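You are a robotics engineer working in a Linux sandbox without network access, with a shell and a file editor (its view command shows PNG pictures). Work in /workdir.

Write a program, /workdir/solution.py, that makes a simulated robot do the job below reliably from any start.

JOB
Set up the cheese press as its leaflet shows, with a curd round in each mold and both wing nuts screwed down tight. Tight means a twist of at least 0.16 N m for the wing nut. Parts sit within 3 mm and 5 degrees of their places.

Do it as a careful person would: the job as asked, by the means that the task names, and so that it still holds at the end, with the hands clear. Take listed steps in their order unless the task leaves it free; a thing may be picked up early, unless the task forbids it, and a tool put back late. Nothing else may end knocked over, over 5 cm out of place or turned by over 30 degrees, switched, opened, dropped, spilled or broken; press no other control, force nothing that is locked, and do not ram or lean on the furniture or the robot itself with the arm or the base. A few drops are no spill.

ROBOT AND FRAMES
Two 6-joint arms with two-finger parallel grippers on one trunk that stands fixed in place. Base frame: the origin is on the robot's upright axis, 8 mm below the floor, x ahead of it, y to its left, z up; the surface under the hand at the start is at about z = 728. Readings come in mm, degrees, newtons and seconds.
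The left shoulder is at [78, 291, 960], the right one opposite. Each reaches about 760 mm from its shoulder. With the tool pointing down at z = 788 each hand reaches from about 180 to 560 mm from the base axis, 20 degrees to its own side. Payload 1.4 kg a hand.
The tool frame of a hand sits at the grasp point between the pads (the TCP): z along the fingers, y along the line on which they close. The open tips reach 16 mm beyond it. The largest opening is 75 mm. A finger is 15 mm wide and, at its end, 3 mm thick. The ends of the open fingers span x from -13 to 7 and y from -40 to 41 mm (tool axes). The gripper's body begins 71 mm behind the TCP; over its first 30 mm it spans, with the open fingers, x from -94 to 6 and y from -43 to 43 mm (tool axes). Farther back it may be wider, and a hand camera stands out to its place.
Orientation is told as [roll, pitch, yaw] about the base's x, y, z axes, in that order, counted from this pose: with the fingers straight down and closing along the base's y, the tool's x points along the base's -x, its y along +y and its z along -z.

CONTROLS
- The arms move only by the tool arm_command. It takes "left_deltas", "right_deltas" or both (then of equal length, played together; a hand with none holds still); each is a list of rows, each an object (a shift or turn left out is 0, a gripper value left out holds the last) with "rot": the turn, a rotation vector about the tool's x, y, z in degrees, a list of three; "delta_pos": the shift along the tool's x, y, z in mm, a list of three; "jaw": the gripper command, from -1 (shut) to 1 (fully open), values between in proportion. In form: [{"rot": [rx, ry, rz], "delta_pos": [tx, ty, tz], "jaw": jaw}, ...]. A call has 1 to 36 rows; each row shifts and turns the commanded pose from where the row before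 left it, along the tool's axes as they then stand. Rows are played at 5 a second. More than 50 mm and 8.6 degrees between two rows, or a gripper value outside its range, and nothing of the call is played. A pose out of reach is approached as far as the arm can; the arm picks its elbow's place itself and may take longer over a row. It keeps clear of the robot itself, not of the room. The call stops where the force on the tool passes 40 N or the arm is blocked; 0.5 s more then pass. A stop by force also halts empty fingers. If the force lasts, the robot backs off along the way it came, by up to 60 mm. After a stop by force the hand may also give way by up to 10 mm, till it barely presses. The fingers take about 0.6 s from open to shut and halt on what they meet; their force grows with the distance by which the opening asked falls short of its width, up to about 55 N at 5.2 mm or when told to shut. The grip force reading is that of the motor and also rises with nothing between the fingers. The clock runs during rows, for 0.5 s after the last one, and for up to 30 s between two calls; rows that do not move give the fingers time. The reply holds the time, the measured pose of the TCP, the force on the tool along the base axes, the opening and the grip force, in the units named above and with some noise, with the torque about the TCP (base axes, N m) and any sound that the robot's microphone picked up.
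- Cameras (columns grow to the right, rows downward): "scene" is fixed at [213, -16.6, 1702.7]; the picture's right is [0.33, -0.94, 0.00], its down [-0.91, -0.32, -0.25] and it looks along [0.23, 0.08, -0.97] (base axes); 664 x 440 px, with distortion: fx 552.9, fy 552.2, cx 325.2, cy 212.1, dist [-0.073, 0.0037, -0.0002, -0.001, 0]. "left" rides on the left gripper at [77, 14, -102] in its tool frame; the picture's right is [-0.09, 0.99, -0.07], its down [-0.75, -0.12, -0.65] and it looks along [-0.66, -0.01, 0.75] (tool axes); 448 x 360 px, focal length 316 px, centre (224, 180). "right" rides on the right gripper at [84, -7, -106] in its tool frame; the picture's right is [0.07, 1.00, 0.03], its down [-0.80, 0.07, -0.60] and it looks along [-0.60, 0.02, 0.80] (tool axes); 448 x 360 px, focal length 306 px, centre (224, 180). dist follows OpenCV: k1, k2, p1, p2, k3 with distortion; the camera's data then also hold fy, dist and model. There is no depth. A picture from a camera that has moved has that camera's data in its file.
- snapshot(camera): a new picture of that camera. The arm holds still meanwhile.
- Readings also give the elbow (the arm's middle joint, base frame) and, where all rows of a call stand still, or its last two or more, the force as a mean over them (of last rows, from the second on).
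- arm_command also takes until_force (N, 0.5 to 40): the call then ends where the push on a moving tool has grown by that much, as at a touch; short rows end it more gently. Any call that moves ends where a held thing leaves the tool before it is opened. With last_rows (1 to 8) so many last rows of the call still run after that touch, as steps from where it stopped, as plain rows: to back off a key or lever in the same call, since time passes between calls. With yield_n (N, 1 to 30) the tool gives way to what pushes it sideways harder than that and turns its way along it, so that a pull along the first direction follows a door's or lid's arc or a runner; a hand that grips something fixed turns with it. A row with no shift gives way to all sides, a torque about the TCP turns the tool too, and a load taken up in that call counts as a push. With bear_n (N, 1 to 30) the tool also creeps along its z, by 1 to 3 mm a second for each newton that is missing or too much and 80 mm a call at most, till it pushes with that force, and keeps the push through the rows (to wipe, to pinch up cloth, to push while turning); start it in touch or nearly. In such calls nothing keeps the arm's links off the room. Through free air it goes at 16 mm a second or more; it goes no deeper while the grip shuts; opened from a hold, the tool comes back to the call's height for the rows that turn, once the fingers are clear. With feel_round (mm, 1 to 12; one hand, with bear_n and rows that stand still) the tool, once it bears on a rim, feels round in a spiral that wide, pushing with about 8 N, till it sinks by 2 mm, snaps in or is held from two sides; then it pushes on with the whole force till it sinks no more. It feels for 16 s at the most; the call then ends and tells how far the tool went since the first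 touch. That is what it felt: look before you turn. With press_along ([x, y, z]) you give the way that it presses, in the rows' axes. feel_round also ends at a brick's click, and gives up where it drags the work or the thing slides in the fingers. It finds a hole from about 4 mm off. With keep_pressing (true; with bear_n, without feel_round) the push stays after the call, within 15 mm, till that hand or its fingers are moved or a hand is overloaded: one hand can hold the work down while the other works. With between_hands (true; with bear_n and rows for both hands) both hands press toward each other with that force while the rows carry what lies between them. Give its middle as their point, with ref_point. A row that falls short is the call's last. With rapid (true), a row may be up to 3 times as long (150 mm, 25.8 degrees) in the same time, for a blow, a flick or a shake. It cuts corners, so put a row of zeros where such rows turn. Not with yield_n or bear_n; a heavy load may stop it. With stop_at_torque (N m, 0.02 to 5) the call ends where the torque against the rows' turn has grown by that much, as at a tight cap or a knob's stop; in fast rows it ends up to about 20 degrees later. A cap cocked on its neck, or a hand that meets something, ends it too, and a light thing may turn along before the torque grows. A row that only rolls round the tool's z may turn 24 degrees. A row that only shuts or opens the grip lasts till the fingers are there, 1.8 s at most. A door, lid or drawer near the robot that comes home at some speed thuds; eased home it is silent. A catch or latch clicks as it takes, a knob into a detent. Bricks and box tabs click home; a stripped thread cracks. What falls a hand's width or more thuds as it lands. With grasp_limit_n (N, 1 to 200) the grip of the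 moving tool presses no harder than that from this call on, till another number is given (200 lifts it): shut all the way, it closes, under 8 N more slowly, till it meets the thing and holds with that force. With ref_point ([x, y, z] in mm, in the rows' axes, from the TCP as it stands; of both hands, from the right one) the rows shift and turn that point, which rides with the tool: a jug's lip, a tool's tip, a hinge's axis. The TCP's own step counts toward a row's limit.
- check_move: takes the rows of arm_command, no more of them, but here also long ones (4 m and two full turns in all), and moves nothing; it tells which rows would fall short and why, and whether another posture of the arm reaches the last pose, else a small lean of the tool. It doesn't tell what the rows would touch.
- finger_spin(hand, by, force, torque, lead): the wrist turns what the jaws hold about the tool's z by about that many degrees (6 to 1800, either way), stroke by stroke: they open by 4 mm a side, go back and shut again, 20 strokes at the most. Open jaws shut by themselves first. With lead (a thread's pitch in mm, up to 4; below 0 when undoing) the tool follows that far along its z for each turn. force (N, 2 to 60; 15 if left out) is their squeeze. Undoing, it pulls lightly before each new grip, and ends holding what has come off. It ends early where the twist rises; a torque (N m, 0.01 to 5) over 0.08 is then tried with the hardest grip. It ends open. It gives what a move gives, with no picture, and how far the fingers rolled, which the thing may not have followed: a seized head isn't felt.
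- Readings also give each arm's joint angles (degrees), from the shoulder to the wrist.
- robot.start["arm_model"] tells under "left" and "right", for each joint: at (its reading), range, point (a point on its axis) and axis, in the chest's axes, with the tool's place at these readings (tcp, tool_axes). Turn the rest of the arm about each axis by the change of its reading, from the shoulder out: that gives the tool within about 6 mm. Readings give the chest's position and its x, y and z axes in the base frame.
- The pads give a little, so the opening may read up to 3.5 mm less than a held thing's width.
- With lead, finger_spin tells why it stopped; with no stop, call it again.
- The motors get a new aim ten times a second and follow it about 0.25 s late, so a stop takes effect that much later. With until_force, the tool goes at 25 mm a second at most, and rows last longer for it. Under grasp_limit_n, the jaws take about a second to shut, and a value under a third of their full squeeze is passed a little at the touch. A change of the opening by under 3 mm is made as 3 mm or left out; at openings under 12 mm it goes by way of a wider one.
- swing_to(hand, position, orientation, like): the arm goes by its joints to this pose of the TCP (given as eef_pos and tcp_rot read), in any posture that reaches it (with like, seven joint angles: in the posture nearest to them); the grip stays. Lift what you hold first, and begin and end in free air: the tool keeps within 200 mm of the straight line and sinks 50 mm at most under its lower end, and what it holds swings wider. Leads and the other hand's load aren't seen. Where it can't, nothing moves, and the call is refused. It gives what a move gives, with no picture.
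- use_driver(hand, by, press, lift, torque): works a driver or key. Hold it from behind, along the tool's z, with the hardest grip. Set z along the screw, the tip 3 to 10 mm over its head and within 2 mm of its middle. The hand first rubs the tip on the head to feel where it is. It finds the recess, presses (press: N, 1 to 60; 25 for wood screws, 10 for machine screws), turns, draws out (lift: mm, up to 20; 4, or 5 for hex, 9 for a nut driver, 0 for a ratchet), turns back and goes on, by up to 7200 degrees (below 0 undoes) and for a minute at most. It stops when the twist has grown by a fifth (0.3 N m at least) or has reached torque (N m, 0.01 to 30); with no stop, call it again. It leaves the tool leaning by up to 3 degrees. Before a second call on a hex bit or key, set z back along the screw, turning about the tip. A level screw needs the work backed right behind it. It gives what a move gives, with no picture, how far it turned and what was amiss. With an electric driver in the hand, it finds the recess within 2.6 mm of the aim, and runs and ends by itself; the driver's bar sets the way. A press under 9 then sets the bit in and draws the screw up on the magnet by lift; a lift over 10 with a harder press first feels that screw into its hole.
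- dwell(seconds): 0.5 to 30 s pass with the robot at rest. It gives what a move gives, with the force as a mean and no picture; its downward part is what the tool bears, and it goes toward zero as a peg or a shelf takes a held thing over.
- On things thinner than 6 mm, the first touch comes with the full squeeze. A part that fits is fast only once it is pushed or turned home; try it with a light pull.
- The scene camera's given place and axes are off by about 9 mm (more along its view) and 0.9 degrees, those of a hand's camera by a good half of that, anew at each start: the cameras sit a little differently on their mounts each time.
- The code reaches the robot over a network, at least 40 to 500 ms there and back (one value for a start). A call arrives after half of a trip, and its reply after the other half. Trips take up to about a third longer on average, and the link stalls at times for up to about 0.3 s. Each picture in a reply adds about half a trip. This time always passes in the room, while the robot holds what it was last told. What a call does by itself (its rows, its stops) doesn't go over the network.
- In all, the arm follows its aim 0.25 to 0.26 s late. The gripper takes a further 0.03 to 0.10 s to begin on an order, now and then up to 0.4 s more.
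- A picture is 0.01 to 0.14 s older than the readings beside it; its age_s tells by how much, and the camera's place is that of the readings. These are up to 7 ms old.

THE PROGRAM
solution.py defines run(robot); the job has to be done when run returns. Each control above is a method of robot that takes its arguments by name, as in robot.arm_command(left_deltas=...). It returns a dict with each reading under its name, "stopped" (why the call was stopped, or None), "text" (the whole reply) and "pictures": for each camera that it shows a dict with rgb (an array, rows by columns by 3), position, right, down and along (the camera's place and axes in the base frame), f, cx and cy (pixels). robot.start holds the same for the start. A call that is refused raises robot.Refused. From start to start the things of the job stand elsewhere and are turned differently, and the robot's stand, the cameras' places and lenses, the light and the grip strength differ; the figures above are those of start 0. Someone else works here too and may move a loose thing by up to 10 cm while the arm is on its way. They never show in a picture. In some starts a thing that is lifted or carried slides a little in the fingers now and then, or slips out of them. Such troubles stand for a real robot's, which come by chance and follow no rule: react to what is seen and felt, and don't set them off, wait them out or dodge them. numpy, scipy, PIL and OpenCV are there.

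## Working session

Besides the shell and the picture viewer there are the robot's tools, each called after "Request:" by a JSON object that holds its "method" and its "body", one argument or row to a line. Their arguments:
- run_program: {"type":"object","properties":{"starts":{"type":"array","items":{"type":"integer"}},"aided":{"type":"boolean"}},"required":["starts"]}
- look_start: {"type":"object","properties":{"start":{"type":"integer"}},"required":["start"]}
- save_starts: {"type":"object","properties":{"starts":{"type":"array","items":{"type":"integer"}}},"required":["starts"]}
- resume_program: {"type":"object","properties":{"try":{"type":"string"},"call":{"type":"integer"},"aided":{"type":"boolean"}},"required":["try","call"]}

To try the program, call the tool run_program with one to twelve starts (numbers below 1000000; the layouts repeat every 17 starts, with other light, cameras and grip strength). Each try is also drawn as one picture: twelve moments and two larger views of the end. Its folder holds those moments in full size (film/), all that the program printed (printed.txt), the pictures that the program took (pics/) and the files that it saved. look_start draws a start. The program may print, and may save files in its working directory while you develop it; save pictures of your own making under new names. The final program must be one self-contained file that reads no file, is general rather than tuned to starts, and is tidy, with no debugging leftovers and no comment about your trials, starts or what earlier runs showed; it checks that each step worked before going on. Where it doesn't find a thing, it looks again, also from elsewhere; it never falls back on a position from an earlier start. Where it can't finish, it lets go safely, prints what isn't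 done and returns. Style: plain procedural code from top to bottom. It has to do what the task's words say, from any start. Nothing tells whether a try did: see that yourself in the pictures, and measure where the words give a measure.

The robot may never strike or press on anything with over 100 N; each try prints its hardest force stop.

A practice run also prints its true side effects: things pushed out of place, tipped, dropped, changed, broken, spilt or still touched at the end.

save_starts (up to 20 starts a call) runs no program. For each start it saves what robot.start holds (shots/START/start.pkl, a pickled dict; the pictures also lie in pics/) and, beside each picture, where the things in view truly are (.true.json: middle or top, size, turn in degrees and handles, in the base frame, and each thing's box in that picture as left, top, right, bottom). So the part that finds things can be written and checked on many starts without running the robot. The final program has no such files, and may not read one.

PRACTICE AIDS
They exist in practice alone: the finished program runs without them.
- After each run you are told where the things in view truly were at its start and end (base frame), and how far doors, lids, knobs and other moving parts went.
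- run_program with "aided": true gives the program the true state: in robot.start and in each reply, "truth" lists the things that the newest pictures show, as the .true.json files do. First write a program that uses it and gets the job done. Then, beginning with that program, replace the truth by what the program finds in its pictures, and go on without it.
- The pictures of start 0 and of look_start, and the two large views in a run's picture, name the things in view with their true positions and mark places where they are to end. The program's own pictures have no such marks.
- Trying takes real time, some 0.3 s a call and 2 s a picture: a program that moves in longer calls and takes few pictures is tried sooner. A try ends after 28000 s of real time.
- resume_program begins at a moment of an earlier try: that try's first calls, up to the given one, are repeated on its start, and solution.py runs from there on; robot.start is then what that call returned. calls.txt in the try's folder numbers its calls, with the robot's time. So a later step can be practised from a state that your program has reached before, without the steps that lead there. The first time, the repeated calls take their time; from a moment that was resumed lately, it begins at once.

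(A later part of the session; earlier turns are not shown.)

```bash
cd /workdir; cat src/p1_kin.py src/p2_cam.py src/p4_move.py
```

```text
"""Sets up the cheese press: pan, curds, molds, followers, bar, springs, washers, wing nuts.

Lengths are in mm, angles in degrees; poses are 4 x 4 matrices in the robot's base frame.
"""
import itertools

import cv2
import numpy as np
from numpy.linalg import inv, norm
from scipy import ndimage
from scipy.linalg import block_diag
from scipy.spatial.distance import cdist

# ---------------------------------------------------------------- geometry

X, Y, Z = np.eye(3)
DOWN = np.diag([-1.0, 1.0, -1.0])


def turn(vector):
    return cv2.Rodrigues(np.radians(np.asarray(vector, float)))[0]


def turn_of(rotation):
    return np.degrees(cv2.Rodrigues(np.ascontiguousarray(rotation))[0].ravel())


def frame(place=(0, 0, 0), rotation=np.eye(3)):
    pose = np.eye(4)
    pose[:3, :3], pose[:3, 3] = rotation, place
    return pose


def carry(pose, points):
    return points @ np.swapaxes(pose[..., :3, :3], -1, -2) + pose[..., None, :3, 3]


def point(pose, local):
    return pose[:3, :3] @ local + pose[:3, 3]


def unit(vectors):
    return vectors / np.maximum(norm(vectors, axis=-1, keepdims=True), 1e-9)


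def cross(a, b):
    return a[..., [1, 2, 0]] * b[..., [2, 0, 1]] - a[..., [2, 0, 1]] * b[..., [1, 2, 0]]


def dot(a, b):
    return np.einsum('...i,...i->...', a, b)


def heading(vector):
    return np.degrees(np.arctan2(vector[1], vector[0]))


def tilt(pose):
    return np.degrees(np.arccos(np.clip(pose[2, 2], -1, 1)))


def wrap(angle, period=360):
    return (angle + period / 2) % period - period / 2


# ---------------------------------------------------------------- the arms' kinematics

HANDS = ('left', 'right')
OTHER = {'left': 'right', 'right': 'left'}
SIDE = {'left': 1, 'right': -1}
JOINT_AXES = (2, 1, 1, 1, 0, 2)
LINKS = np.array([[20, 0, 0], [0, 0, 264], [245, 0, 60], [0, 0, -74], [0, 0, 0], [-44, 0, -166.3]])
LOWEST = np.array([-148, -88, -88, -178, -88, -118])
HIGHEST = np.array([148, 118, 85, -2, 88, 118])
LINK_MASSES = np.array([0, 1.47, 0.98, 0.47, 0.4, 0.7])
LINK_CENTRES = np.array([[0, 0, 0], [0, 0, 132], [120, 0, 54], [0, 0, -55], [0, 0, -5], [0, 0, -70]])
GEAR_LAG = np.array([0.09, 0.05, 0.04, 0.05, 0.06, 0.09])
# What an arm's calibration holds: joint zeros (6), the camera's shift and turn on its bracket
# (6), the joints' flex per N m (6) and play (6) under its weight, and its foot's shift (3).
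CALIBRATION = np.r_[0, -.6, .5, 0, 0, 0, np.zeros(6), 0, .045, .03, .28, .6, 0, 0, .07, .06, .12, .1, 0,
                    0, 0, 0]
CALIBRATION_SPREAD = np.r_[1.2, .5, .5, 3, 3, 3, 4, 4, 8, .35, .35, .35,
                           1e-3, .015, .02, .1, .3, 1e-3, 1e-3, .02, .02, .05, .04, 1e-3, 3, 3, 3]
JOINT_SCATTER = np.array([0.1, 0.04, 0.04, 0.05, 0.08, 0.12])

ARMS = {}
WORLD = {}


def shoulder(hand):
    return np.array([60, 300 * SIDE[hand], 960.1])


def chain(hand, angles, foot=np.eye(4)):
    """The poses of the six links and of the tool, for one or many sets of joint angles."""
    angles = np.radians(angles)
    pose, poses = foot @ frame(shoulder(hand)), []
    for joint, axis in enumerate(JOINT_AXES):
        a, b = (axis + 1) % 3, (axis + 2) % 3
        step = np.zeros(angles.shape[:-1] + (4, 4)) + np.eye(4)
        step[..., a, a] = step[..., b, b] = np.cos(angles[..., joint])
        step[..., b, a] = np.sin(angles[..., joint])
        step[..., a, b] = -step[..., b, a]
        poses.append(pose @ step)
        pose = poses[-1] @ frame(LINKS[joint])
    return poses + [pose @ frame(rotation=DOWN)]


def forward(hand, angles):
    return chain(hand, angles)[-1]


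def inverse(hand, tool):
    """The joint angles for one or many tool poses; NaN where the arm is too short."""
    rotation = tool[..., :3, :3] @ DOWN
    wrist = tool[..., :3, 3] - rotation @ LINKS[5] - shoulder(hand)
    swing = np.arctan2(wrist[..., 1], wrist[..., 0])
    c, s = np.cos(swing)[..., None], np.sin(swing)[..., None]
    out = c * rotation[..., 0, :] + s * rotation[..., 1, :]
    across = c * rotation[..., 1, :] - s * rotation[..., 0, :]
    pitch = np.arctan2(out[..., 2], rotation[..., 2, 2])
    x = np.hypot(wrist[..., 0], wrist[..., 1]) - LINKS[0, 0] - LINKS[3, 2] * np.sin(pitch)
    z = wrist[..., 2] - LINKS[3, 2] * np.cos(pitch)
    upper, fore = norm(LINKS[1]), norm(LINKS[2])
    cosine = (x * x + z * z - upper ** 2 - fore ** 2) / (2 * upper * fore)
    bend = np.arccos(np.where(abs(cosine) <= 1, cosine, np.nan))
    lift = np.arctan2(x, z) - np.arctan2(fore * np.sin(bend), upper + fore * cosine)
    elbow = bend - np.arctan2(LINKS[2, 0], LINKS[2, 2])
    return np.degrees(np.stack([swing, lift, elbow, pitch - lift - elbow,
                                -np.arcsin(np.clip(across[..., 2], -1, 1)),
                                np.arctan2(across[..., 0], across[..., 1])], -1))


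def jacobian(links, place):
    """Shift of a point on the tool (mm) and turn of the tool (degrees) per degree of each joint."""
    axes = np.array([link[:3, axis] for link, axis in zip(links, JOINT_AXES)])
    arms = place - np.array([link[:3, 3] for link in links[:6]])
    return np.vstack([np.radians(cross(axes, arms)).T, axes.T])


def joint_error_terms(hand, angles):
    """The matrix that turns a calibration into true minus read joint angles at this posture."""
    links = chain(hand, angles)
    torque = np.zeros(6)
    for k in range(1, 6):
        rise = jacobian(links, point(links[k], LINK_CENTRES[k]))[2, :k + 1]
        torque[:k + 1] -= 9.81e-3 * LINK_MASSES[k] * np.degrees(rise)
    return np.hstack([np.eye(6), np.zeros((6, 6)), np.diag(torque), np.diag(np.tanh(torque / 0.05)), np.zeros((6, 3))])


def foot_error(hand):
    return WORLD['level'] @ frame(ARMS[hand]['calibration'][24:27])


def true_angles(hand, read, way=0):
    return read + joint_error_terms(hand, read) @ ARMS[hand]['calibration'] - GEAR_LAG * way


def motor_angles(hand, true):
    guess = true - ARMS[hand]['calibration'][:6]
    return guess + true - true_angles(hand, guess)


def read_pose(reply, hand):
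    roll, pitch, yaw = reply[hand + '_tcp_rot']
    return frame(reply[hand + '_eef_pos'], turn(Z * yaw) @ turn(Y * pitch) @ turn(X * roll) @ DOWN)


def read_angles(reply, hand):
    """The motors' angles, made finer than their rounding with the help of the tool's reading."""
    j, side = reply[hand + '_joint angles'], SIDE[hand]
    angles = np.array([-side * j[0], j[1], j[3] - 90, j[4] - 90, side * (j[5] - 90), side * j[6]])
    links = chain(hand, angles)
    place = links[-1][:3, 3]
    slope = jacobian(links, place)[:3]
    return angles + slope.T @ np.linalg.solve(slope @ slope.T + 4 * np.eye(3),
                                              reply[hand + '_eef_pos'] - place)


# ---------------------------------------------------------------- pictures and calibration

# Cross-sections of the finger on the +y side: z, least and most x, y of its pad and of its back.
FINGER = np.array([[16, 0, 6.5, 0, 2.6], [0, -12, 6, 0.1, 7], [-20, -27, 5.5, 0.3, 16],
                   [-40, -51, 5, 0.6, 24], [-52, -85, 5, 0.8, 26], [-62, -92, 5, 1, 28]])
FINGER_TIP = np.array([4.5, 1.5, 15.2])
SLIDE = np.array(list(itertools.product((-94, 2), (-48, 48), (-62, -86))), float)


def finger_sections(width):
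    """The corners of the fingers' cross-sections: side, section, corner, xyz."""
    z, least, most, pad, back = FINGER.T
    corners = np.array([[most, pad, z], [most - back / 8, back, z], [least, back, z], [least, pad, z]])
    corners = corners.transpose(2, 0, 1) + Y * width / 2
    return np.array([corners, corners * [1, -1, 1]])


def camera_pose(picture):
    u, _, v = np.linalg.svd(np.array([picture['right'], picture['down'], picture['along']]).T)
    return frame(picture['position'], u @ v)


def project(view, points):
    local = (points - view['pose'][:3, 3]) @ view['pose'][:3, :3]
    depth = np.maximum(local[..., 2], 1)
    return local[..., :2] / depth[..., None] * view['f'] + view['centre'], depth


def rays(view, pixels):
    flat = (np.asarray(pixels, float) - view['centre']) / view['f']
    return unit(np.c_[flat, np.ones(len(flat))]) @ view['pose'][:3, :3].T


def sample(image, pixels):
    """The image's values at an array (rows, columns, 2) of places; zero outside of it."""
    return cv2.remap(image, pixels.astype(np.float32), None, cv2.INTER_LINEAR)


def mount(hand):
    fix = ARMS[hand]['calibration']
    return ARMS[hand]['mount'] @ frame(fix[6:9], turn(fix[9:12]))


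def locate_camera(view):
    links = chain(view['hand'], true_angles(view['hand'], view['angles'], view['way']) + view['slack'], foot_error(view['hand']))
    view['tool'] = links[-1]
    view['pose'] = links[-1] @ mount(view['hand'])
    view['jacobian'] = jacobian(links, view['pose'][:3, 3])


def gripper_free(view):
    """1 where the grippers leave the view free."""
    free = np.zeros(view['rgb'].shape[:2], np.uint8)
    free[1:-1, 1:-1] = 1
    for tool, width in ((view['tool'], view['width']), view['other']):
        pieces = [side[k:k + 2].reshape(-1, 3) for side in finger_sections(width) for k in range(len(FINGER) - 1)]
        for piece in pieces + [SLIDE]:
            outline, depth = project(view, carry(tool, piece))
            if depth.min() > 10:
                cv2.fillConvexPoly(free, cv2.convexHull(outline.round().astype(np.int32)), 0)
    return cv2.erode(free, np.ones((5, 5))).astype(np.float32)


def edge_field(rgb, free):
    """Each pixel's colour gradient in units of the grain, as a vector at twice its angle."""
    smooth = np.log(cv2.GaussianBlur(rgb.astype(np.float32), (0, 0), 0.6) + 40)
    gx, gy = cv2.Scharr(smooth, -1, 1, 0) / 32, cv2.Scharr(smooth, -1, 0, 1) / 32
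    field = np.dstack([dot(gx, gx) - dot(gy, gy), 2 * dot(gx, gy)])
    strength = np.sqrt(norm(field, axis=2)) + 1e-6
    return field / strength[..., None] / np.float32(2 * np.percentile(strength[free > 0], 35) + 0.012)


def prepare_view(view):
    locate_camera(view)
    view['free'] = gripper_free(view)
    view['colour'] = np.log(cv2.GaussianBlur(view['rgb'].astype(np.float32), (0, 0), 1.0) + 10)
    view['edges'] = edge_field(view['rgb'], view['free'])


def make_view(hand, picture, angles, way, width):
    exact = inverse(hand, camera_pose(picture) @ inv(ARMS[hand]['mount']))
    view = dict(hand=hand, rgb=np.asarray(picture['rgb'], np.uint8), f=picture['f'],
                centre=np.array([picture['cx'], picture['cy']]) - 0.5, way=way, width=width,
                angles=exact if abs(exact - angles).max() < 3 else angles, slack=np.zeros(6),
                other=(ARMS[OTHER[hand]]['tool'], ARMS[OTHER[hand]]['width']))
    prepare_view(view)
    return view


def finger_tips(views):
    """Where the two open finger tips show in a hand's pictures, and the mask of the gripper."""
    stack = np.array([view['rgb'].max(2) for view in views], np.float32)
    light = cv2.GaussianBlur(np.sort(stack, 0)[-max(len(views) // 2, 1):].mean(0), (0, 0), 0.6)
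    level = cv2.threshold(light.astype(np.uint8), 0, 255, cv2.THRESH_OTSU)[0]
    labels, _ = ndimage.label(light < level)
    gripper = np.isin(labels, labels[-40:][labels[-40:] > 0])
    fine = cv2.resize(light, None, fx=4, fy=4, interpolation=cv2.INTER_CUBIC) < level
    fine &= np.kron(ndimage.binary_dilation(gripper), np.ones((4, 4), bool))
    dark = (np.argwhere(fine)[:, ::-1] - 1.5) / 4
    view, tips = views[0], []
    for side in (1, -1):
        tip = (FINGER_TIP + Y * view['width'] / 2) * [1, side, 1]
        guess, back = project(view, carry(view['tool'], np.array([tip, tip + [-8, 3 * side, -20]])))[0]
        near = dark[norm(dark - guess, axis=1) < 60]
        reach = (near - guess) @ unit(guess - back)
        if len(near) and reach.max() < 45:
            tips.append((tip, near[reach > reach.max() - 3].mean(0)))
    return tips, gripper


def match_features(views, gap, ratio):
    """Pairs of like features in two pictures whose rays pass within gap of each other."""
    pairs = []
    for (i, a), (j, b) in itertools.combinations(enumerate(views), 2):
        if min(len(a['spots']), len(b['spots'])) < 5:
            continue
        likeness = a['looks'] @ b['looks'].T
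        first, second = np.arange(len(likeness)), likeness.argmax(1)
        rival, best = np.partition(likeness, -2, axis=1)[:, -2:].T
        ray_a, ray_b = rays(a, a['spots']), rays(b, b['spots'][second])
        between, normal = b['pose'][:3, 3] - a['pose'][:3, 3], cross(ray_a, ray_b)
        far = dot(cross(between, ray_b), normal) / np.maximum(dot(normal, normal), 1e-9)
        good = ((likeness.argmax(0)[second] == first) & (1 - best < ratio ** 2 * (1 - rival))
                & (abs(unit(normal) @ between) < gap) & (far > 80))
        if good.sum() >= 4:
            pairs.append((i, j, a['spots'][good], b['spots'][second[good]]))
    return pairs


def adjust_calibration(views, pairs, tips, tolerance):
    """One least squares step that brings matched rays together and the finger tips into place."""
    size = len(CALIBRATION)
    spread = np.r_[CALIBRATION_SPREAD, CALIBRATION_SPREAD, np.tile(JOINT_SCATTER, len(views))]
    state = np.concatenate([ARMS[hand]['calibration'] - CALIBRATION for hand in HANDS]
                           + [view['slack'] for view in views])
    curvature, pull = np.diag(spread ** -2), state / spread ** 2
    motion = np.zeros((len(views), 6, len(state)))
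    for k, view in enumerate(views):
        at = size * HANDS.index(view['hand'])
        motion[k, :, at:at + size] = view['jacobian'] @ joint_error_terms(view['hand'], view['angles'])
        motion[k, :, at + 6:at + 12] = np.kron(np.eye(2), view['pose'][:3, :3])
        motion[k, :3, at + 24:at + 27] = np.eye(3)
        motion[k, :, 2 * size + 6 * k:2 * size + 6 * k + 6] = view['jacobian']
    agreeing = 0
    for i, j, spots_a, spots_b in pairs:
        a, b = rays(views[i], spots_a), rays(views[j], spots_b)
        between, normal = views[i]['pose'][:3, 3] - views[j]['pose'][:3, 3], cross(a, b)
        turn_a, turn_b = cross(a, cross(b, between)), cross(b, cross(between, a))
        pixels = views[i]['f'] / np.sqrt(dot(turn_a, turn_a) + dot(turn_b, turn_b))
        miss = normal @ between * pixels
        shift = normal - np.outer(normal @ between, between) / (between @ between)
        slope = np.c_[shift, np.radians(turn_a), -shift, np.radians(turn_b)] * pixels[:, None]
        weighted = slope.T * 4 / tolerance ** 2 / (1 + (miss / tolerance) ** 2) ** 2
        both = np.vstack([motion[i], motion[j]])
        curvature += both.T @ (weighted @ slope) @ both
        pull += both.T @ (weighted @ miss)
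        agreeing += (abs(miss) < 1).sum()
    for k, tip, pixel in tips:
        view = views[k]
        local = point(inv(mount(view['hand'])), tip)
        lens = np.c_[np.eye(2), -local[:2] / local[2]] * view['f'] / local[2]
        slope = np.zeros((2, len(state)))
        at = size * HANDS.index(view['hand'])
        slope[:, at + 6:at + 12] = np.c_[-lens, np.radians(cross(lens, local))]
        miss = local[:2] / local[2] * view['f'] + view['centre'] - pixel
        curvature += slope.T @ slope * 2
        pull += slope.T @ miss * 2
    state -= np.linalg.solve(curvature, pull)
    for k, hand in enumerate(HANDS):
        ARMS[hand]['calibration'] = CALIBRATION + state[k * size:(k + 1) * size]
    for view, slack in zip(views, state[2 * size:].reshape(-1, 6)):
        view['slack'] = slack
        locate_camera(view)
    return agreeing


def calibrate(views):
    """Finds the joints' zeros and the cameras' mounts from overlapping pictures of the room."""
    sift, tips = cv2.SIFT_create(900, 3, 0.01), []
    for hand in HANDS:
        own = [k for k, view in enumerate(views) if view['hand'] == hand]
        found, gripper = finger_tips([views[k] for k in own])
        tips += [(own[0], tip, pixel) for tip, pixel in found]
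        room = (~ndimage.binary_dilation(gripper, iterations=5)).astype(np.uint8)
        for k in own:
            spots, looks = sift.detectAndCompute(cv2.cvtColor(views[k]['rgb'], cv2.COLOR_RGB2GRAY), room)
            views[k]['spots'] = np.array([spot.pt for spot in spots]) - 0.25
            views[k]['looks'] = np.sqrt(looks / looks.sum(1, keepdims=True)) if spots else None
    for gap, ratio, tolerances in ((60, 0.75, (40, 30, 20, 14, 10, 7, 5, 3, 2)),
                                   (6, 0.9, (3, 2, 1.5, 1, 1, 1))):
        pairs = match_features(views, gap, ratio)
        for tolerance in tolerances:
            agreeing = adjust_calibration(views, pairs, tips, tolerance)
    return agreeing


# ---------------------------------------------------------------- moving an arm

FRICTION = np.array([0.25, 1.0, 0.55, 0.6, 0.55, 0.55])
STIFFNESS = np.array([80, 80, 80, 10, 10, 10])
OPENING = 75.0


def note(reply):
    for hand, arm in ARMS.items():
        arm.update(angles=read_angles(reply, hand), width=reply[hand + '_grip_width'],
                   force=np.array(reply[hand + '_contact_force']),
                   torque=np.array(reply[hand + '_wrist_torque']))
        arm['posture'] = true_angles(hand, arm['angles'], arm['way'])
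        arm['tool'] = tool_at(hand, arm['posture'])
        if arm['held']:
            thing, closing = arm['held'], arm['hold'][1, :3]
            thing['pose'] = arm['tool'] @ arm['hold']
            if thing['kind'] == 'curd':
                give = np.clip(1 - arm['width'] / (45 * WORLD['scale']), 0, 0.25)
                thing['squash'] = frame(rotation=np.eye(3) - give * np.outer(closing, closing))


def tool_at(hand, posture):
    return chain(hand, posture, foot_error(hand))[-1]


def posture_for(hand, tool):
    return inverse(hand, inv(foot_error(hand)) @ tool)


def rows_through(hand, commands):
    poses = forward(hand, np.vstack([ARMS[hand]['command'], commands]))
    return [dict(delta_pos=step[:3, 3].round(4).tolist(), rot=turn_of(step[:3, :3]).round(4).tolist())
            for step in inv(poses[:-1]) @ poses[1:]]


def send(hand, commands, **options):
    """Plays motor commands, one a row. Gives the reason of a stop, or None."""
    arm = ARMS[hand]
    for first in range(0, len(commands), 36):
        rows = rows_through(hand, commands[first:first + 36])
        rows[0]['jaw'] = 2 * arm['opening'] / OPENING - 1
        reply = WORLD['robot'].arm_command(**{hand + '_deltas': rows}, **options)
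        arm['command'] = commands[first + len(rows) - 1]
        note(reply)
        if reply['stopped']:
            arm['command'] = arm['angles']
            return reply['stopped']
        if 'out of reach' in reply['text']:
            restart_command(hand, reply)
            return 'out of reach'
    return None


def restart_command(hand, reply):
    """Makes the measured pose the commanded one, after a call that left the command unknown."""
    ARMS[hand]['command'] = read_angles(reply, hand)
    try:
        note(WORLD['robot'].swing_to(hand=hand, position=reply[hand + '_eef_pos'],
                                     orientation=reply[hand + '_tcp_rot']))
    except WORLD['robot'].Refused:
        note(reply)


def subdivide(hand, postures, step):
    """The postures of a way, without its first, with no more than step mm between two."""
    fine = []
    for a, b in zip(postures, postures[1:]):
        tools = forward(hand, np.linspace(a, b, 9))
        moves = inv(tools[:-1]) @ tools[1:]
        turns = np.degrees(norm(moves[:, :3, :3] - np.eye(3), axis=(1, 2)) / np.sqrt(2))
        most = 8 * max(norm(moves[:, :3, 3], axis=1).max(), 5.8 * turns.max())
        fine += list(np.linspace(a, b, int(max(most, 4 * abs(b - a).max()) / step) + 2)[1:])
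    return np.array(fine)


def droop(hand, posture):
    """By how much the joints give under the weight of what the hand bears."""
    arm = ARMS[hand]
    if not arm['load']:
        return 0
    links = chain(hand, posture)
    lever = np.degrees(jacobian(links, (links[-1] @ arm['hold'])[:3, 3])[2]) / 1000
    return np.degrees(arm['load'] * lever / STIFFNESS)


def follow(hand, postures, step=44, rest=2, free=True, **options):
    """Goes through true postures, leading each joint by what its friction holds it back.

    What a move in free air falls short by corrects the friction and sag expected from then on.
    """
    arm = ARMS[hand]
    commands, before = [arm['command']], arm['posture']
    for posture in subdivide(hand, [arm['posture'], *postures], step):
        arm['way'] = np.clip(arm['way'] + (posture - before) / 0.15, -1, 1)
        before, aim = posture, motor_angles(hand, posture) + GEAR_LAG * arm['way']
        lead = arm['friction'] * arm['way'] + arm['sag'] + droop(hand, posture)
        commands.append(np.clip(aim + lead, LOWEST - 1, HIGHEST + 1))
    moved = abs(aim - arm['angles']) > 0.8
    commands = subdivide(hand, commands, 48)
    stopped = send(hand, np.vstack([commands] + [commands[-1]] * rest), **options)
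    if free and rest and not stopped:
        short = np.clip(aim - arm['angles'], -3, 3) * moved
        arm['sag'] = arm['sag'] + short - 0.8 * np.clip(short, -0.3, 0.3)
        arm['friction'] = np.maximum(arm['friction'] + 0.15 * np.clip(short, -0.4, 0.4) * arm['way'], 0)
    return stopped


def set_jaws(hand, opening, force=200):
    ARMS[hand]['opening'] = min(opening, OPENING)
    send(hand, np.tile(ARMS[hand]['command'], (3, 1)), grasp_limit_n=force)


def look(hand):
    arm = ARMS[hand]
    picture = WORLD['robot'].snapshot(camera=hand)['pictures'][hand]
    return make_view(hand, picture, arm['angles'], arm['way'], arm['width'])


def begin(robot):
    WORLD.update(robot=robot, level=np.eye(4), scale=1.0, doubt=0.03, things=[], base=None,
                 chance=np.random.default_rng(0))
    for hand in HANDS:
        angles = read_angles(robot.start, hand)
        ARMS[hand] = dict(calibration=CALIBRATION, command=angles, way=np.zeros(6), friction=FRICTION,
                          sag=np.zeros(6), cast=np.zeros(3), opening=OPENING, held=None, load=0, ahead=[],
                          mount=inv(forward(hand, angles)) @ camera_pose(robot.start['pictures'][hand]))
    note(robot.start)


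MIRROR = {'left': np.ones(6), 'right': np.array([-1, 1, 1, 1, -1, -1])}
HOME = np.array([0, -15, 22, -12, 0, 0])
PARKED = {hand: MIRROR[hand] * [24, -22, 24, -10, 0, 0] for hand in HANDS}
SURVEY = np.array([[-4, 1, 13, -13, 0, 4], [-6, 20, -8, -12, 0, -54], [-6, -4, 24, -46, -2, -93],
                   [-15, 12, 3, -29, -20, -89], [-36, 21, -3, -46, -2, -108], [-34, 41, -40, -8, -21, -27],
                   [-32, 18, -6, -13, 0, 77], [-31, 3, 12, -33, 18, 95], [-52, 33, -28, -7, 14, 50],
                   [-39, 18, -2, -6, -2, 9], [-42, -5, 23, -22, 26, 13], [-4, -10, 26, -25, -29, 10]])


def survey():
    """Overlapping pictures of the whole work place from both hands, high above all things."""
    views = []
    for hand in HANDS:
        follow(hand, [HOME * MIRROR[hand]])
    for hand in HANDS:
        for posture in SURVEY * MIRROR[hand]:
            follow(hand, [posture], rest=3)
            views.append(look(hand))
        follow(hand, [HOME * MIRROR[hand]])
    return views
```

```bash
cd /workdir; cat src/p6_plan.py
```

```text
# ---------------------------------------------------------------- planning ways and grips

# Balls that cover an arm with some room to spare: link, place on it, radius.
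ARM_BALLS = [*[(1, (0, 0, z), 55) for z in (190, 264)], *[(2, (x, 0, 55), 48) for x in (40, 95, 150, 200, 245)],
             *[(3, (x, 0, -74), 42) for x in (0, 35, 65)], (3, (30, 0, -35), 42),
             *[(6, (-44, 0, z), 37) for z in (-100, -125, -150)],
             *[(6, (x, y, -74), 17) for x in np.linspace(-83, -9, 5) for y in np.linspace(-38, 38, 5)],
             *[(6, (x, 0, -125), 16) for x in (0, 20, 40, 60)]]
CAMERA_RADIUS = 20
PLATE_FRONT, PLATE_LOW, PLATE_HIGH, WIDEST = 170, 794, 865, 475


def finger_balls(opening):
    balls = []
    for z in (14.7, 11, 6, 0, -8, -18, -30, -43, -54):
        least, most, _, back = (np.interp(-z, -FINGER[:, 0], column) for column in FINGER.T[1:])
        count = 2 + int((most - least - back) / max(0.7 * back, 5))
        balls += [(x, side * (opening + back) / 2, z, back / 2) for side in (1, -1)
                  for x in np.linspace(least + back / 2, most - back / 2, count)]
    return np.array(balls)


def arm_balls(hand, postures, opening, loaded=True):
    """The places (posture, ball, xyz) and radii of balls that cover an arm and what it holds."""
    arm, links = ARMS[hand], chain(hand, postures, foot_error(hand))
    on_tool = [finger_balls(opening), [[*point(mount(hand), -13 * Z), CAMERA_RADIUS]]]
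    if loaded and arm['held']:
        skin = carry(arm['hold'], SHAPES[arm['held']['kind']]['skin'] * arm['held']['size'])
        on_tool.append(np.c_[skin, np.zeros(len(skin))])
    on_tool = np.vstack(on_tool)
    places = [carry(links[link], np.array([place], float)) for link, place, _ in ARM_BALLS]
    return (np.concatenate([carry(links[6], on_tool[:, :3]), *places], -2),
            np.r_[on_tool[:, 3], [radius for _, _, radius in ARM_BALLS]])


def map_clutter(bare):
    """A cautious guess at the height of whatever stands beside and behind the board."""
    board, points = WORLD['board'], at_height(PLAN, ground(PLAN) + 10)
    ahead = board['pose'][:2, 1] * np.sign(board['pose'][0, 1])
    behind = (PLAN - board['pose'][:2, 3]) @ ahead > -169 * board['size'][1]
    clutter = ndimage.binary_opening((bare < 0.15) & (off_board(PLAN) > 5) & behind, iterations=2)
    for thing in WORLD['things']:
        clutter &= distance(thing, points) > 25
    breadth = ndimage.maximum_filter(ndimage.distance_transform_edt(clutter), 25) * CELL
    WORLD['clutter'] = np.maximum(clutter * np.minimum(1.5 * breadth, 60), behind * (off_board(PLAN) - 130))
    WORLD['to_clutter'] = ndimage.distance_transform_edt(WORLD['clutter'] < 25) * CELL


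def on_map(name, points):
    cells = np.clip(((points[..., :2] - PLAN[0, 0]) / CELL).astype(int), 0, np.array(PLAN.shape[:2]) - 1)
    return WORLD[name][cells[..., 0], cells[..., 1]]


def clearance(hand, postures, opening, things, loaded=True):
    """The least gap between the arm and its surroundings in each posture.

    Not loaded, it rates grips: the fingers may then graze the ground, and an idle other arm counts as parked.
    """
    arm, other = ARMS[hand], ARMS[OTHER[hand]]
    points, radii = arm_balls(hand, postures, opening, loaded)
    above = points[..., 2] - WORLD['board']['pose'][2, 3]
    clutter = on_map('clutter', points)
    as_read = forward(hand, postures + arm['angles'] - arm['posture']) @ inv(tool_at(hand, postures))
    x, y, z = np.moveaxis(carry(as_read, points), -1, 0)
    gaps = np.min([np.where(clutter > 0, above + BOARD_THICKNESS - clutter, 99), WIDEST - abs(y),
                   np.hypot(np.maximum(x - PLATE_FRONT, 0), z - np.clip(z, PLATE_LOW, PLATE_HIGH)),
                   np.maximum(np.hypot(x - 60, abs(y) - 300) - 60, abs(z - 920) - 70),
                   np.hypot(x + 40, np.maximum(abs(y) - 40, 0)) - 85], 0)
    for thing in things:
        near = norm(points - middle(thing), axis=-1) < SHAPES[thing['kind']]['reach'] + radii + 30
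        gaps[near] = np.minimum(gaps[near], distance(thing, points[near]))
    for posture in (other['posture'], *other['ahead']) if loaded or other['held'] else [PARKED[OTHER[hand]]]:
        places, sizes = arm_balls(OTHER[hand], posture, other['width'])
        near = ((points > places.min(0) - 110) & (points < places.max(0) + 110)).all(-1)
        gaps[near] = np.minimum(gaps[near], (cdist(points[near], places) - sizes).min(1))
    to_ground = np.minimum(np.maximum(above, off_board(points)), above + BOARD_THICKNESS) - radii
    return np.minimum(gaps - radii, to_ground if loaded else 2.5 * to_ground + 3.5).min(1)


def joint_room(postures):
    """How many degrees the joint nearest to its limit has left; below zero if out of reach."""
    room = np.minimum(postures - LOWEST, HIGHEST - postures).min(-1)
    return np.nan_to_num(np.minimum(room, (postures[..., 2] + 66) / 2), nan=-99)


def room(hand, postures):
    return joint_room(postures - ARMS[hand]['calibration'][:6])


def lying_about(but=None):
    return [thing for thing in WORLD['things']
            if thing is not but and all(thing is not arm['held'] for arm in ARMS.values())]


def straight(hand, start, goal, step):
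    """The postures that take the tool from one pose to another along a straight line."""
    shift, rotation = goal[:3, 3] - start[:3, 3], turn_of(goal[:3, :3] @ start[:3, :3].T)
    count = 1 + int(max(norm(shift), 3 * norm(rotation)) / step)
    return posture_for(hand, np.array([frame(start[:3, 3] + shift * part, turn(rotation * part) @ start[:3, :3])
                                       for part in np.linspace(0, 1, count + 1)[1:]]))


def ways_to(hand, goal):
    """Lists of postures that lead to a goal: level ones for a loaded hand, then many by length."""
    arm, chance = ARMS[hand], np.random.default_rng(0)
    start, ways = arm['posture'], [[]]
    for _ in range(400):
        marks = np.sort(chance.choice([0, 0, 0.2, 0.5, 0.8, 1, 1], chance.integers(1, 4)))
        stops = start + np.outer(marks, goal - start)
        inward, upward = chance.random((2, len(stops), 1)) ** 1.5
        stops += (HOME - stops) * [0, 1, 1, 1, 0.5, 0] * inward - upward * [0, 40, 0, 0, 0, 0]
        if room(hand, stops).min() > 0 and stops[:, 1].min() > -35:
            ways.append(list(np.repeat(stops, 2, 0)))
    ways.sort(key=lambda way: sum(norm(step * [1, 1, 1, 0.7, 0.5, 0.3]) + 3 for step in np.diff([start, *way, goal], axis=0)))
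    ends = arm['tool'], tool_at(hand, goal)
    for rise in (140, 100, 70, 45, 20, 0) if arm['held'] else ():
        up, over = (shifted(end, Z * (max(ends[0][2, 3], ends[1][2, 3]) + rise - end[2, 3])) for end in ends)
        way = np.vstack([straight(hand, a, b, 30) for a, b in ((ends[0], up), (up, over), (over, ends[1]))])
        if room(hand, way).min() > 0 and abs(np.diff(way, axis=0)).max() < 30:
            ways.insert(0, list(way))
    return ways


def travel(hand, goal, rest=2):
    """Takes the first way to a posture that keeps well clear of everything, or else the clearest."""
    arm, best, best_gap = ARMS[hand], None, -np.inf
    for way in ways_to(hand, goal):
        postures = np.vstack([arm['posture'], subdivide(hand, [arm['posture'], *way, goal], 20)])
        gaps = clearance(hand, postures, max(arm['width'], arm['opening']), lying_about())
        gone = 0.3 * np.r_[0, norm(np.diff(tool_at(hand, postures)[:, :3, 3], axis=0), axis=1).cumsum()]
        wanted = np.minimum(np.minimum(gaps[0] + gone, gaps[-1] + gone[-1] - gone) - 5, 22)
        if (gaps - wanted).min() > best_gap and (gaps > np.minimum(wanted, 3)).all():
            best, best_gap = way, (gaps - wanted).min()
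        if best_gap >= 0:
            break
    if best is None:
        raise RuntimeError(f'no free way for the {hand} arm')
    step = 44 if not arm['held'] else 14 if arm['held']['kind'] == 'base' else 32
    stopped = follow(hand, [*best, goal], step, rest)
    if stopped:
        raise RuntimeError(f'the {hand} arm was stopped: {stopped}')


def slide(hand, tool, step=12, **options):
    postures = straight(hand, ARMS[hand]['tool'], tool, 0.9 * step)
    if room(hand, postures[-1]) < -4:
        raise RuntimeError(f'the {hand} arm does not reach')
    return follow(hand, postures[np.isfinite(postures).all(1)], step * 2, **options)


def grip_on(place, depth, rotation):
    """A tool pose in a thing's frame that has a place between the fingers, depth mm past the TCP."""
    return frame(place, rotation @ DOWN) @ frame([-np.interp(depth, [0, 13], [-2, 2]), 0, -depth])


# Where each kind is held: place, depth between the fingers, turn of the hand, width, handicap.
HANDLES = {
    'base': [((ROD_X, 0, z), -2, turn(Z * spin), 2 * ROD_RADIUS, 3 * abs(np.cos(np.radians(spin))))
             for z in (110, 150) for spin in range(0, 360, 30)],
    'pan': [((x, 36.2, 10), 11, turn(Z * spin), 3, abs(x) / 8) for x in range(-32, 33, 8) for spin in (0, 180)],
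    'bar': [((x, 0, 10), 8, turn(0 * Z), 30.6, abs(x) / 8) for x in range(-36, 37, 12)],
    'curd': [((0, 0, 22), depth, turn(0 * Z), 46, depth / 3) for depth in (6, 12)],
    'mold': [((0, 0, z), 6, turn(0 * Z), 55.7, (46 - z) / 7) for z in (46, 32)],
    'follower': [((0, 0, 32), 7, turn(0 * Z), 22, 0)],
    'spring': [((0, 0, z), depth, turn(0 * Z), 17, depth / 2) for z, depth in ((15, 8), (15, 12))],
    'washer': [((0, 0, 5.2), 12.5, turn(0 * Z), 24, 0)],
    'nut': [((0, 0, 14.4), 8, turn(Z * 90), WING_SPAN, 0), ((0, 0, 5.5), 12.5, turn(0 * Z), 15.5, 3),
            *[((0, 0, 5.8), 12, turn(X * 90) @ turn(Z * spin), OVER_HUB, 0) for spin in (0, 180)]]}
STEEPEST = {'pan': 30, 'bar': 40, 'washer': 50, 'nut': 50, 'base': 80}


def grips(thing):
    """The ways to hold a thing: the tool's pose in its frame, the width held, and a handicap.

    For a thing that is awkward to get at, skewed copies of them are added.
    """
    kind = thing['kind']
    steepest, scale = STEEPEST.get(kind, 110), WORLD['scale']
    skews = [np.zeros(6), *np.random.default_rng(0).uniform(-1, 1, (24 * thing['awkward'], 6))]
    found = [(grip_on(np.array(place) * scale, depth, rotation @ turn(Y * pitch) @ turn(skew[:3] * [14, 5, 14]))
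              @ frame(skew[3:] * [2, 0, 2]), width * scale,
              handicap + abs(pitch) / (30 if kind == 'base' else 10) + 3 * norm(skew))
             for place, depth, rotation, width, handicap in HANDLES[kind]
             for pitch in range(-steepest, steepest + 1, 5 if steepest == 50 else 10) for skew in skews]
    return [np.array(column) for column in zip(*found)]


def symmetries(thing):
    """The turns in its own frame that leave a thing looking the same."""
    kind, centre = thing['kind'], SHAPES[thing['kind']]['middle'] * Z * thing['size']
    spins = range(0, 360, 15 if RESTS[kind][0] is STANDING else 180)
    flips = (0, 180) if kind in ('bar', 'curd', 'mold', 'spring', 'washer') else (0,)
    return np.array([frame(centre, turn(Z * spin) @ turn(X * flip)) @ frame(-centre) for flip in flips for spin in spins])


def way_out(tools):
    """The direction in which open fingers leave a thing: between upward and backward."""
    closing = tools[..., :3, 1]
    return unit(Z - closing * closing[..., 2:] - tools[..., :3, 2])


def shifted(poses, shift):
    moved = poses.copy()
    moved[..., :3, 3] += shift
    return moved


def rate_tools(hand, stages, opening, things):
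    """How good each of many tool poses is; stages holds them and the poses that the hand passes with them."""
    postures = posture_for(hand, np.array(stages))
    spare = room(hand, postures).min(0)
    gaps = np.where(spare > 0, 7.0, -4)
    for stage in postures:
        left = np.flatnonzero(gaps > -4)
        for batch in (left[first:first + 2000] for first in range(0, len(left), 2000)):
            gaps[batch] = np.minimum(gaps[batch], clearance(hand, stage[batch], opening, things, False))
    worth = -12 * np.exp(-gaps / 2.5) - 12 / (np.clip(spare, 0, 12) + 2) - abs(postures[..., 5].mean(0)) / 120
    return np.where(gaps > -4, worth, -np.inf)


def rate_grips(hand, thing, poses, moves, slack, things, wanted=True):
    """For each wanted grip on a thing at any of these poses: the best tool pose and its worth.

    The fingers stand open by slack; the hand makes the given moves, or goes along its way out if none.
    """
    holds, widths, _ = grips(thing)
    copies = (np.array(poses)[:, None] @ symmetries(thing)).reshape(-1, 4, 4)
    tools = copies @ holds[:, None]
    worth = np.full(tools.shape[:2], -np.inf)
    for width in np.unique(widths):
        chosen = ((widths == width) & wanted)[:, None] & (tools[..., 2, 2] < -0.1)
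        some = tools[chosen]
        stages = [move @ some for move in moves] or [shifted(some, back * way_out(some)) for back in (0, 15, 45)]
        worth[chosen] = rate_tools(hand, stages, min(width + slack, OPENING), things)
    return tools[np.arange(len(tools)), worth.argmax(1)], worth.max(1)
```

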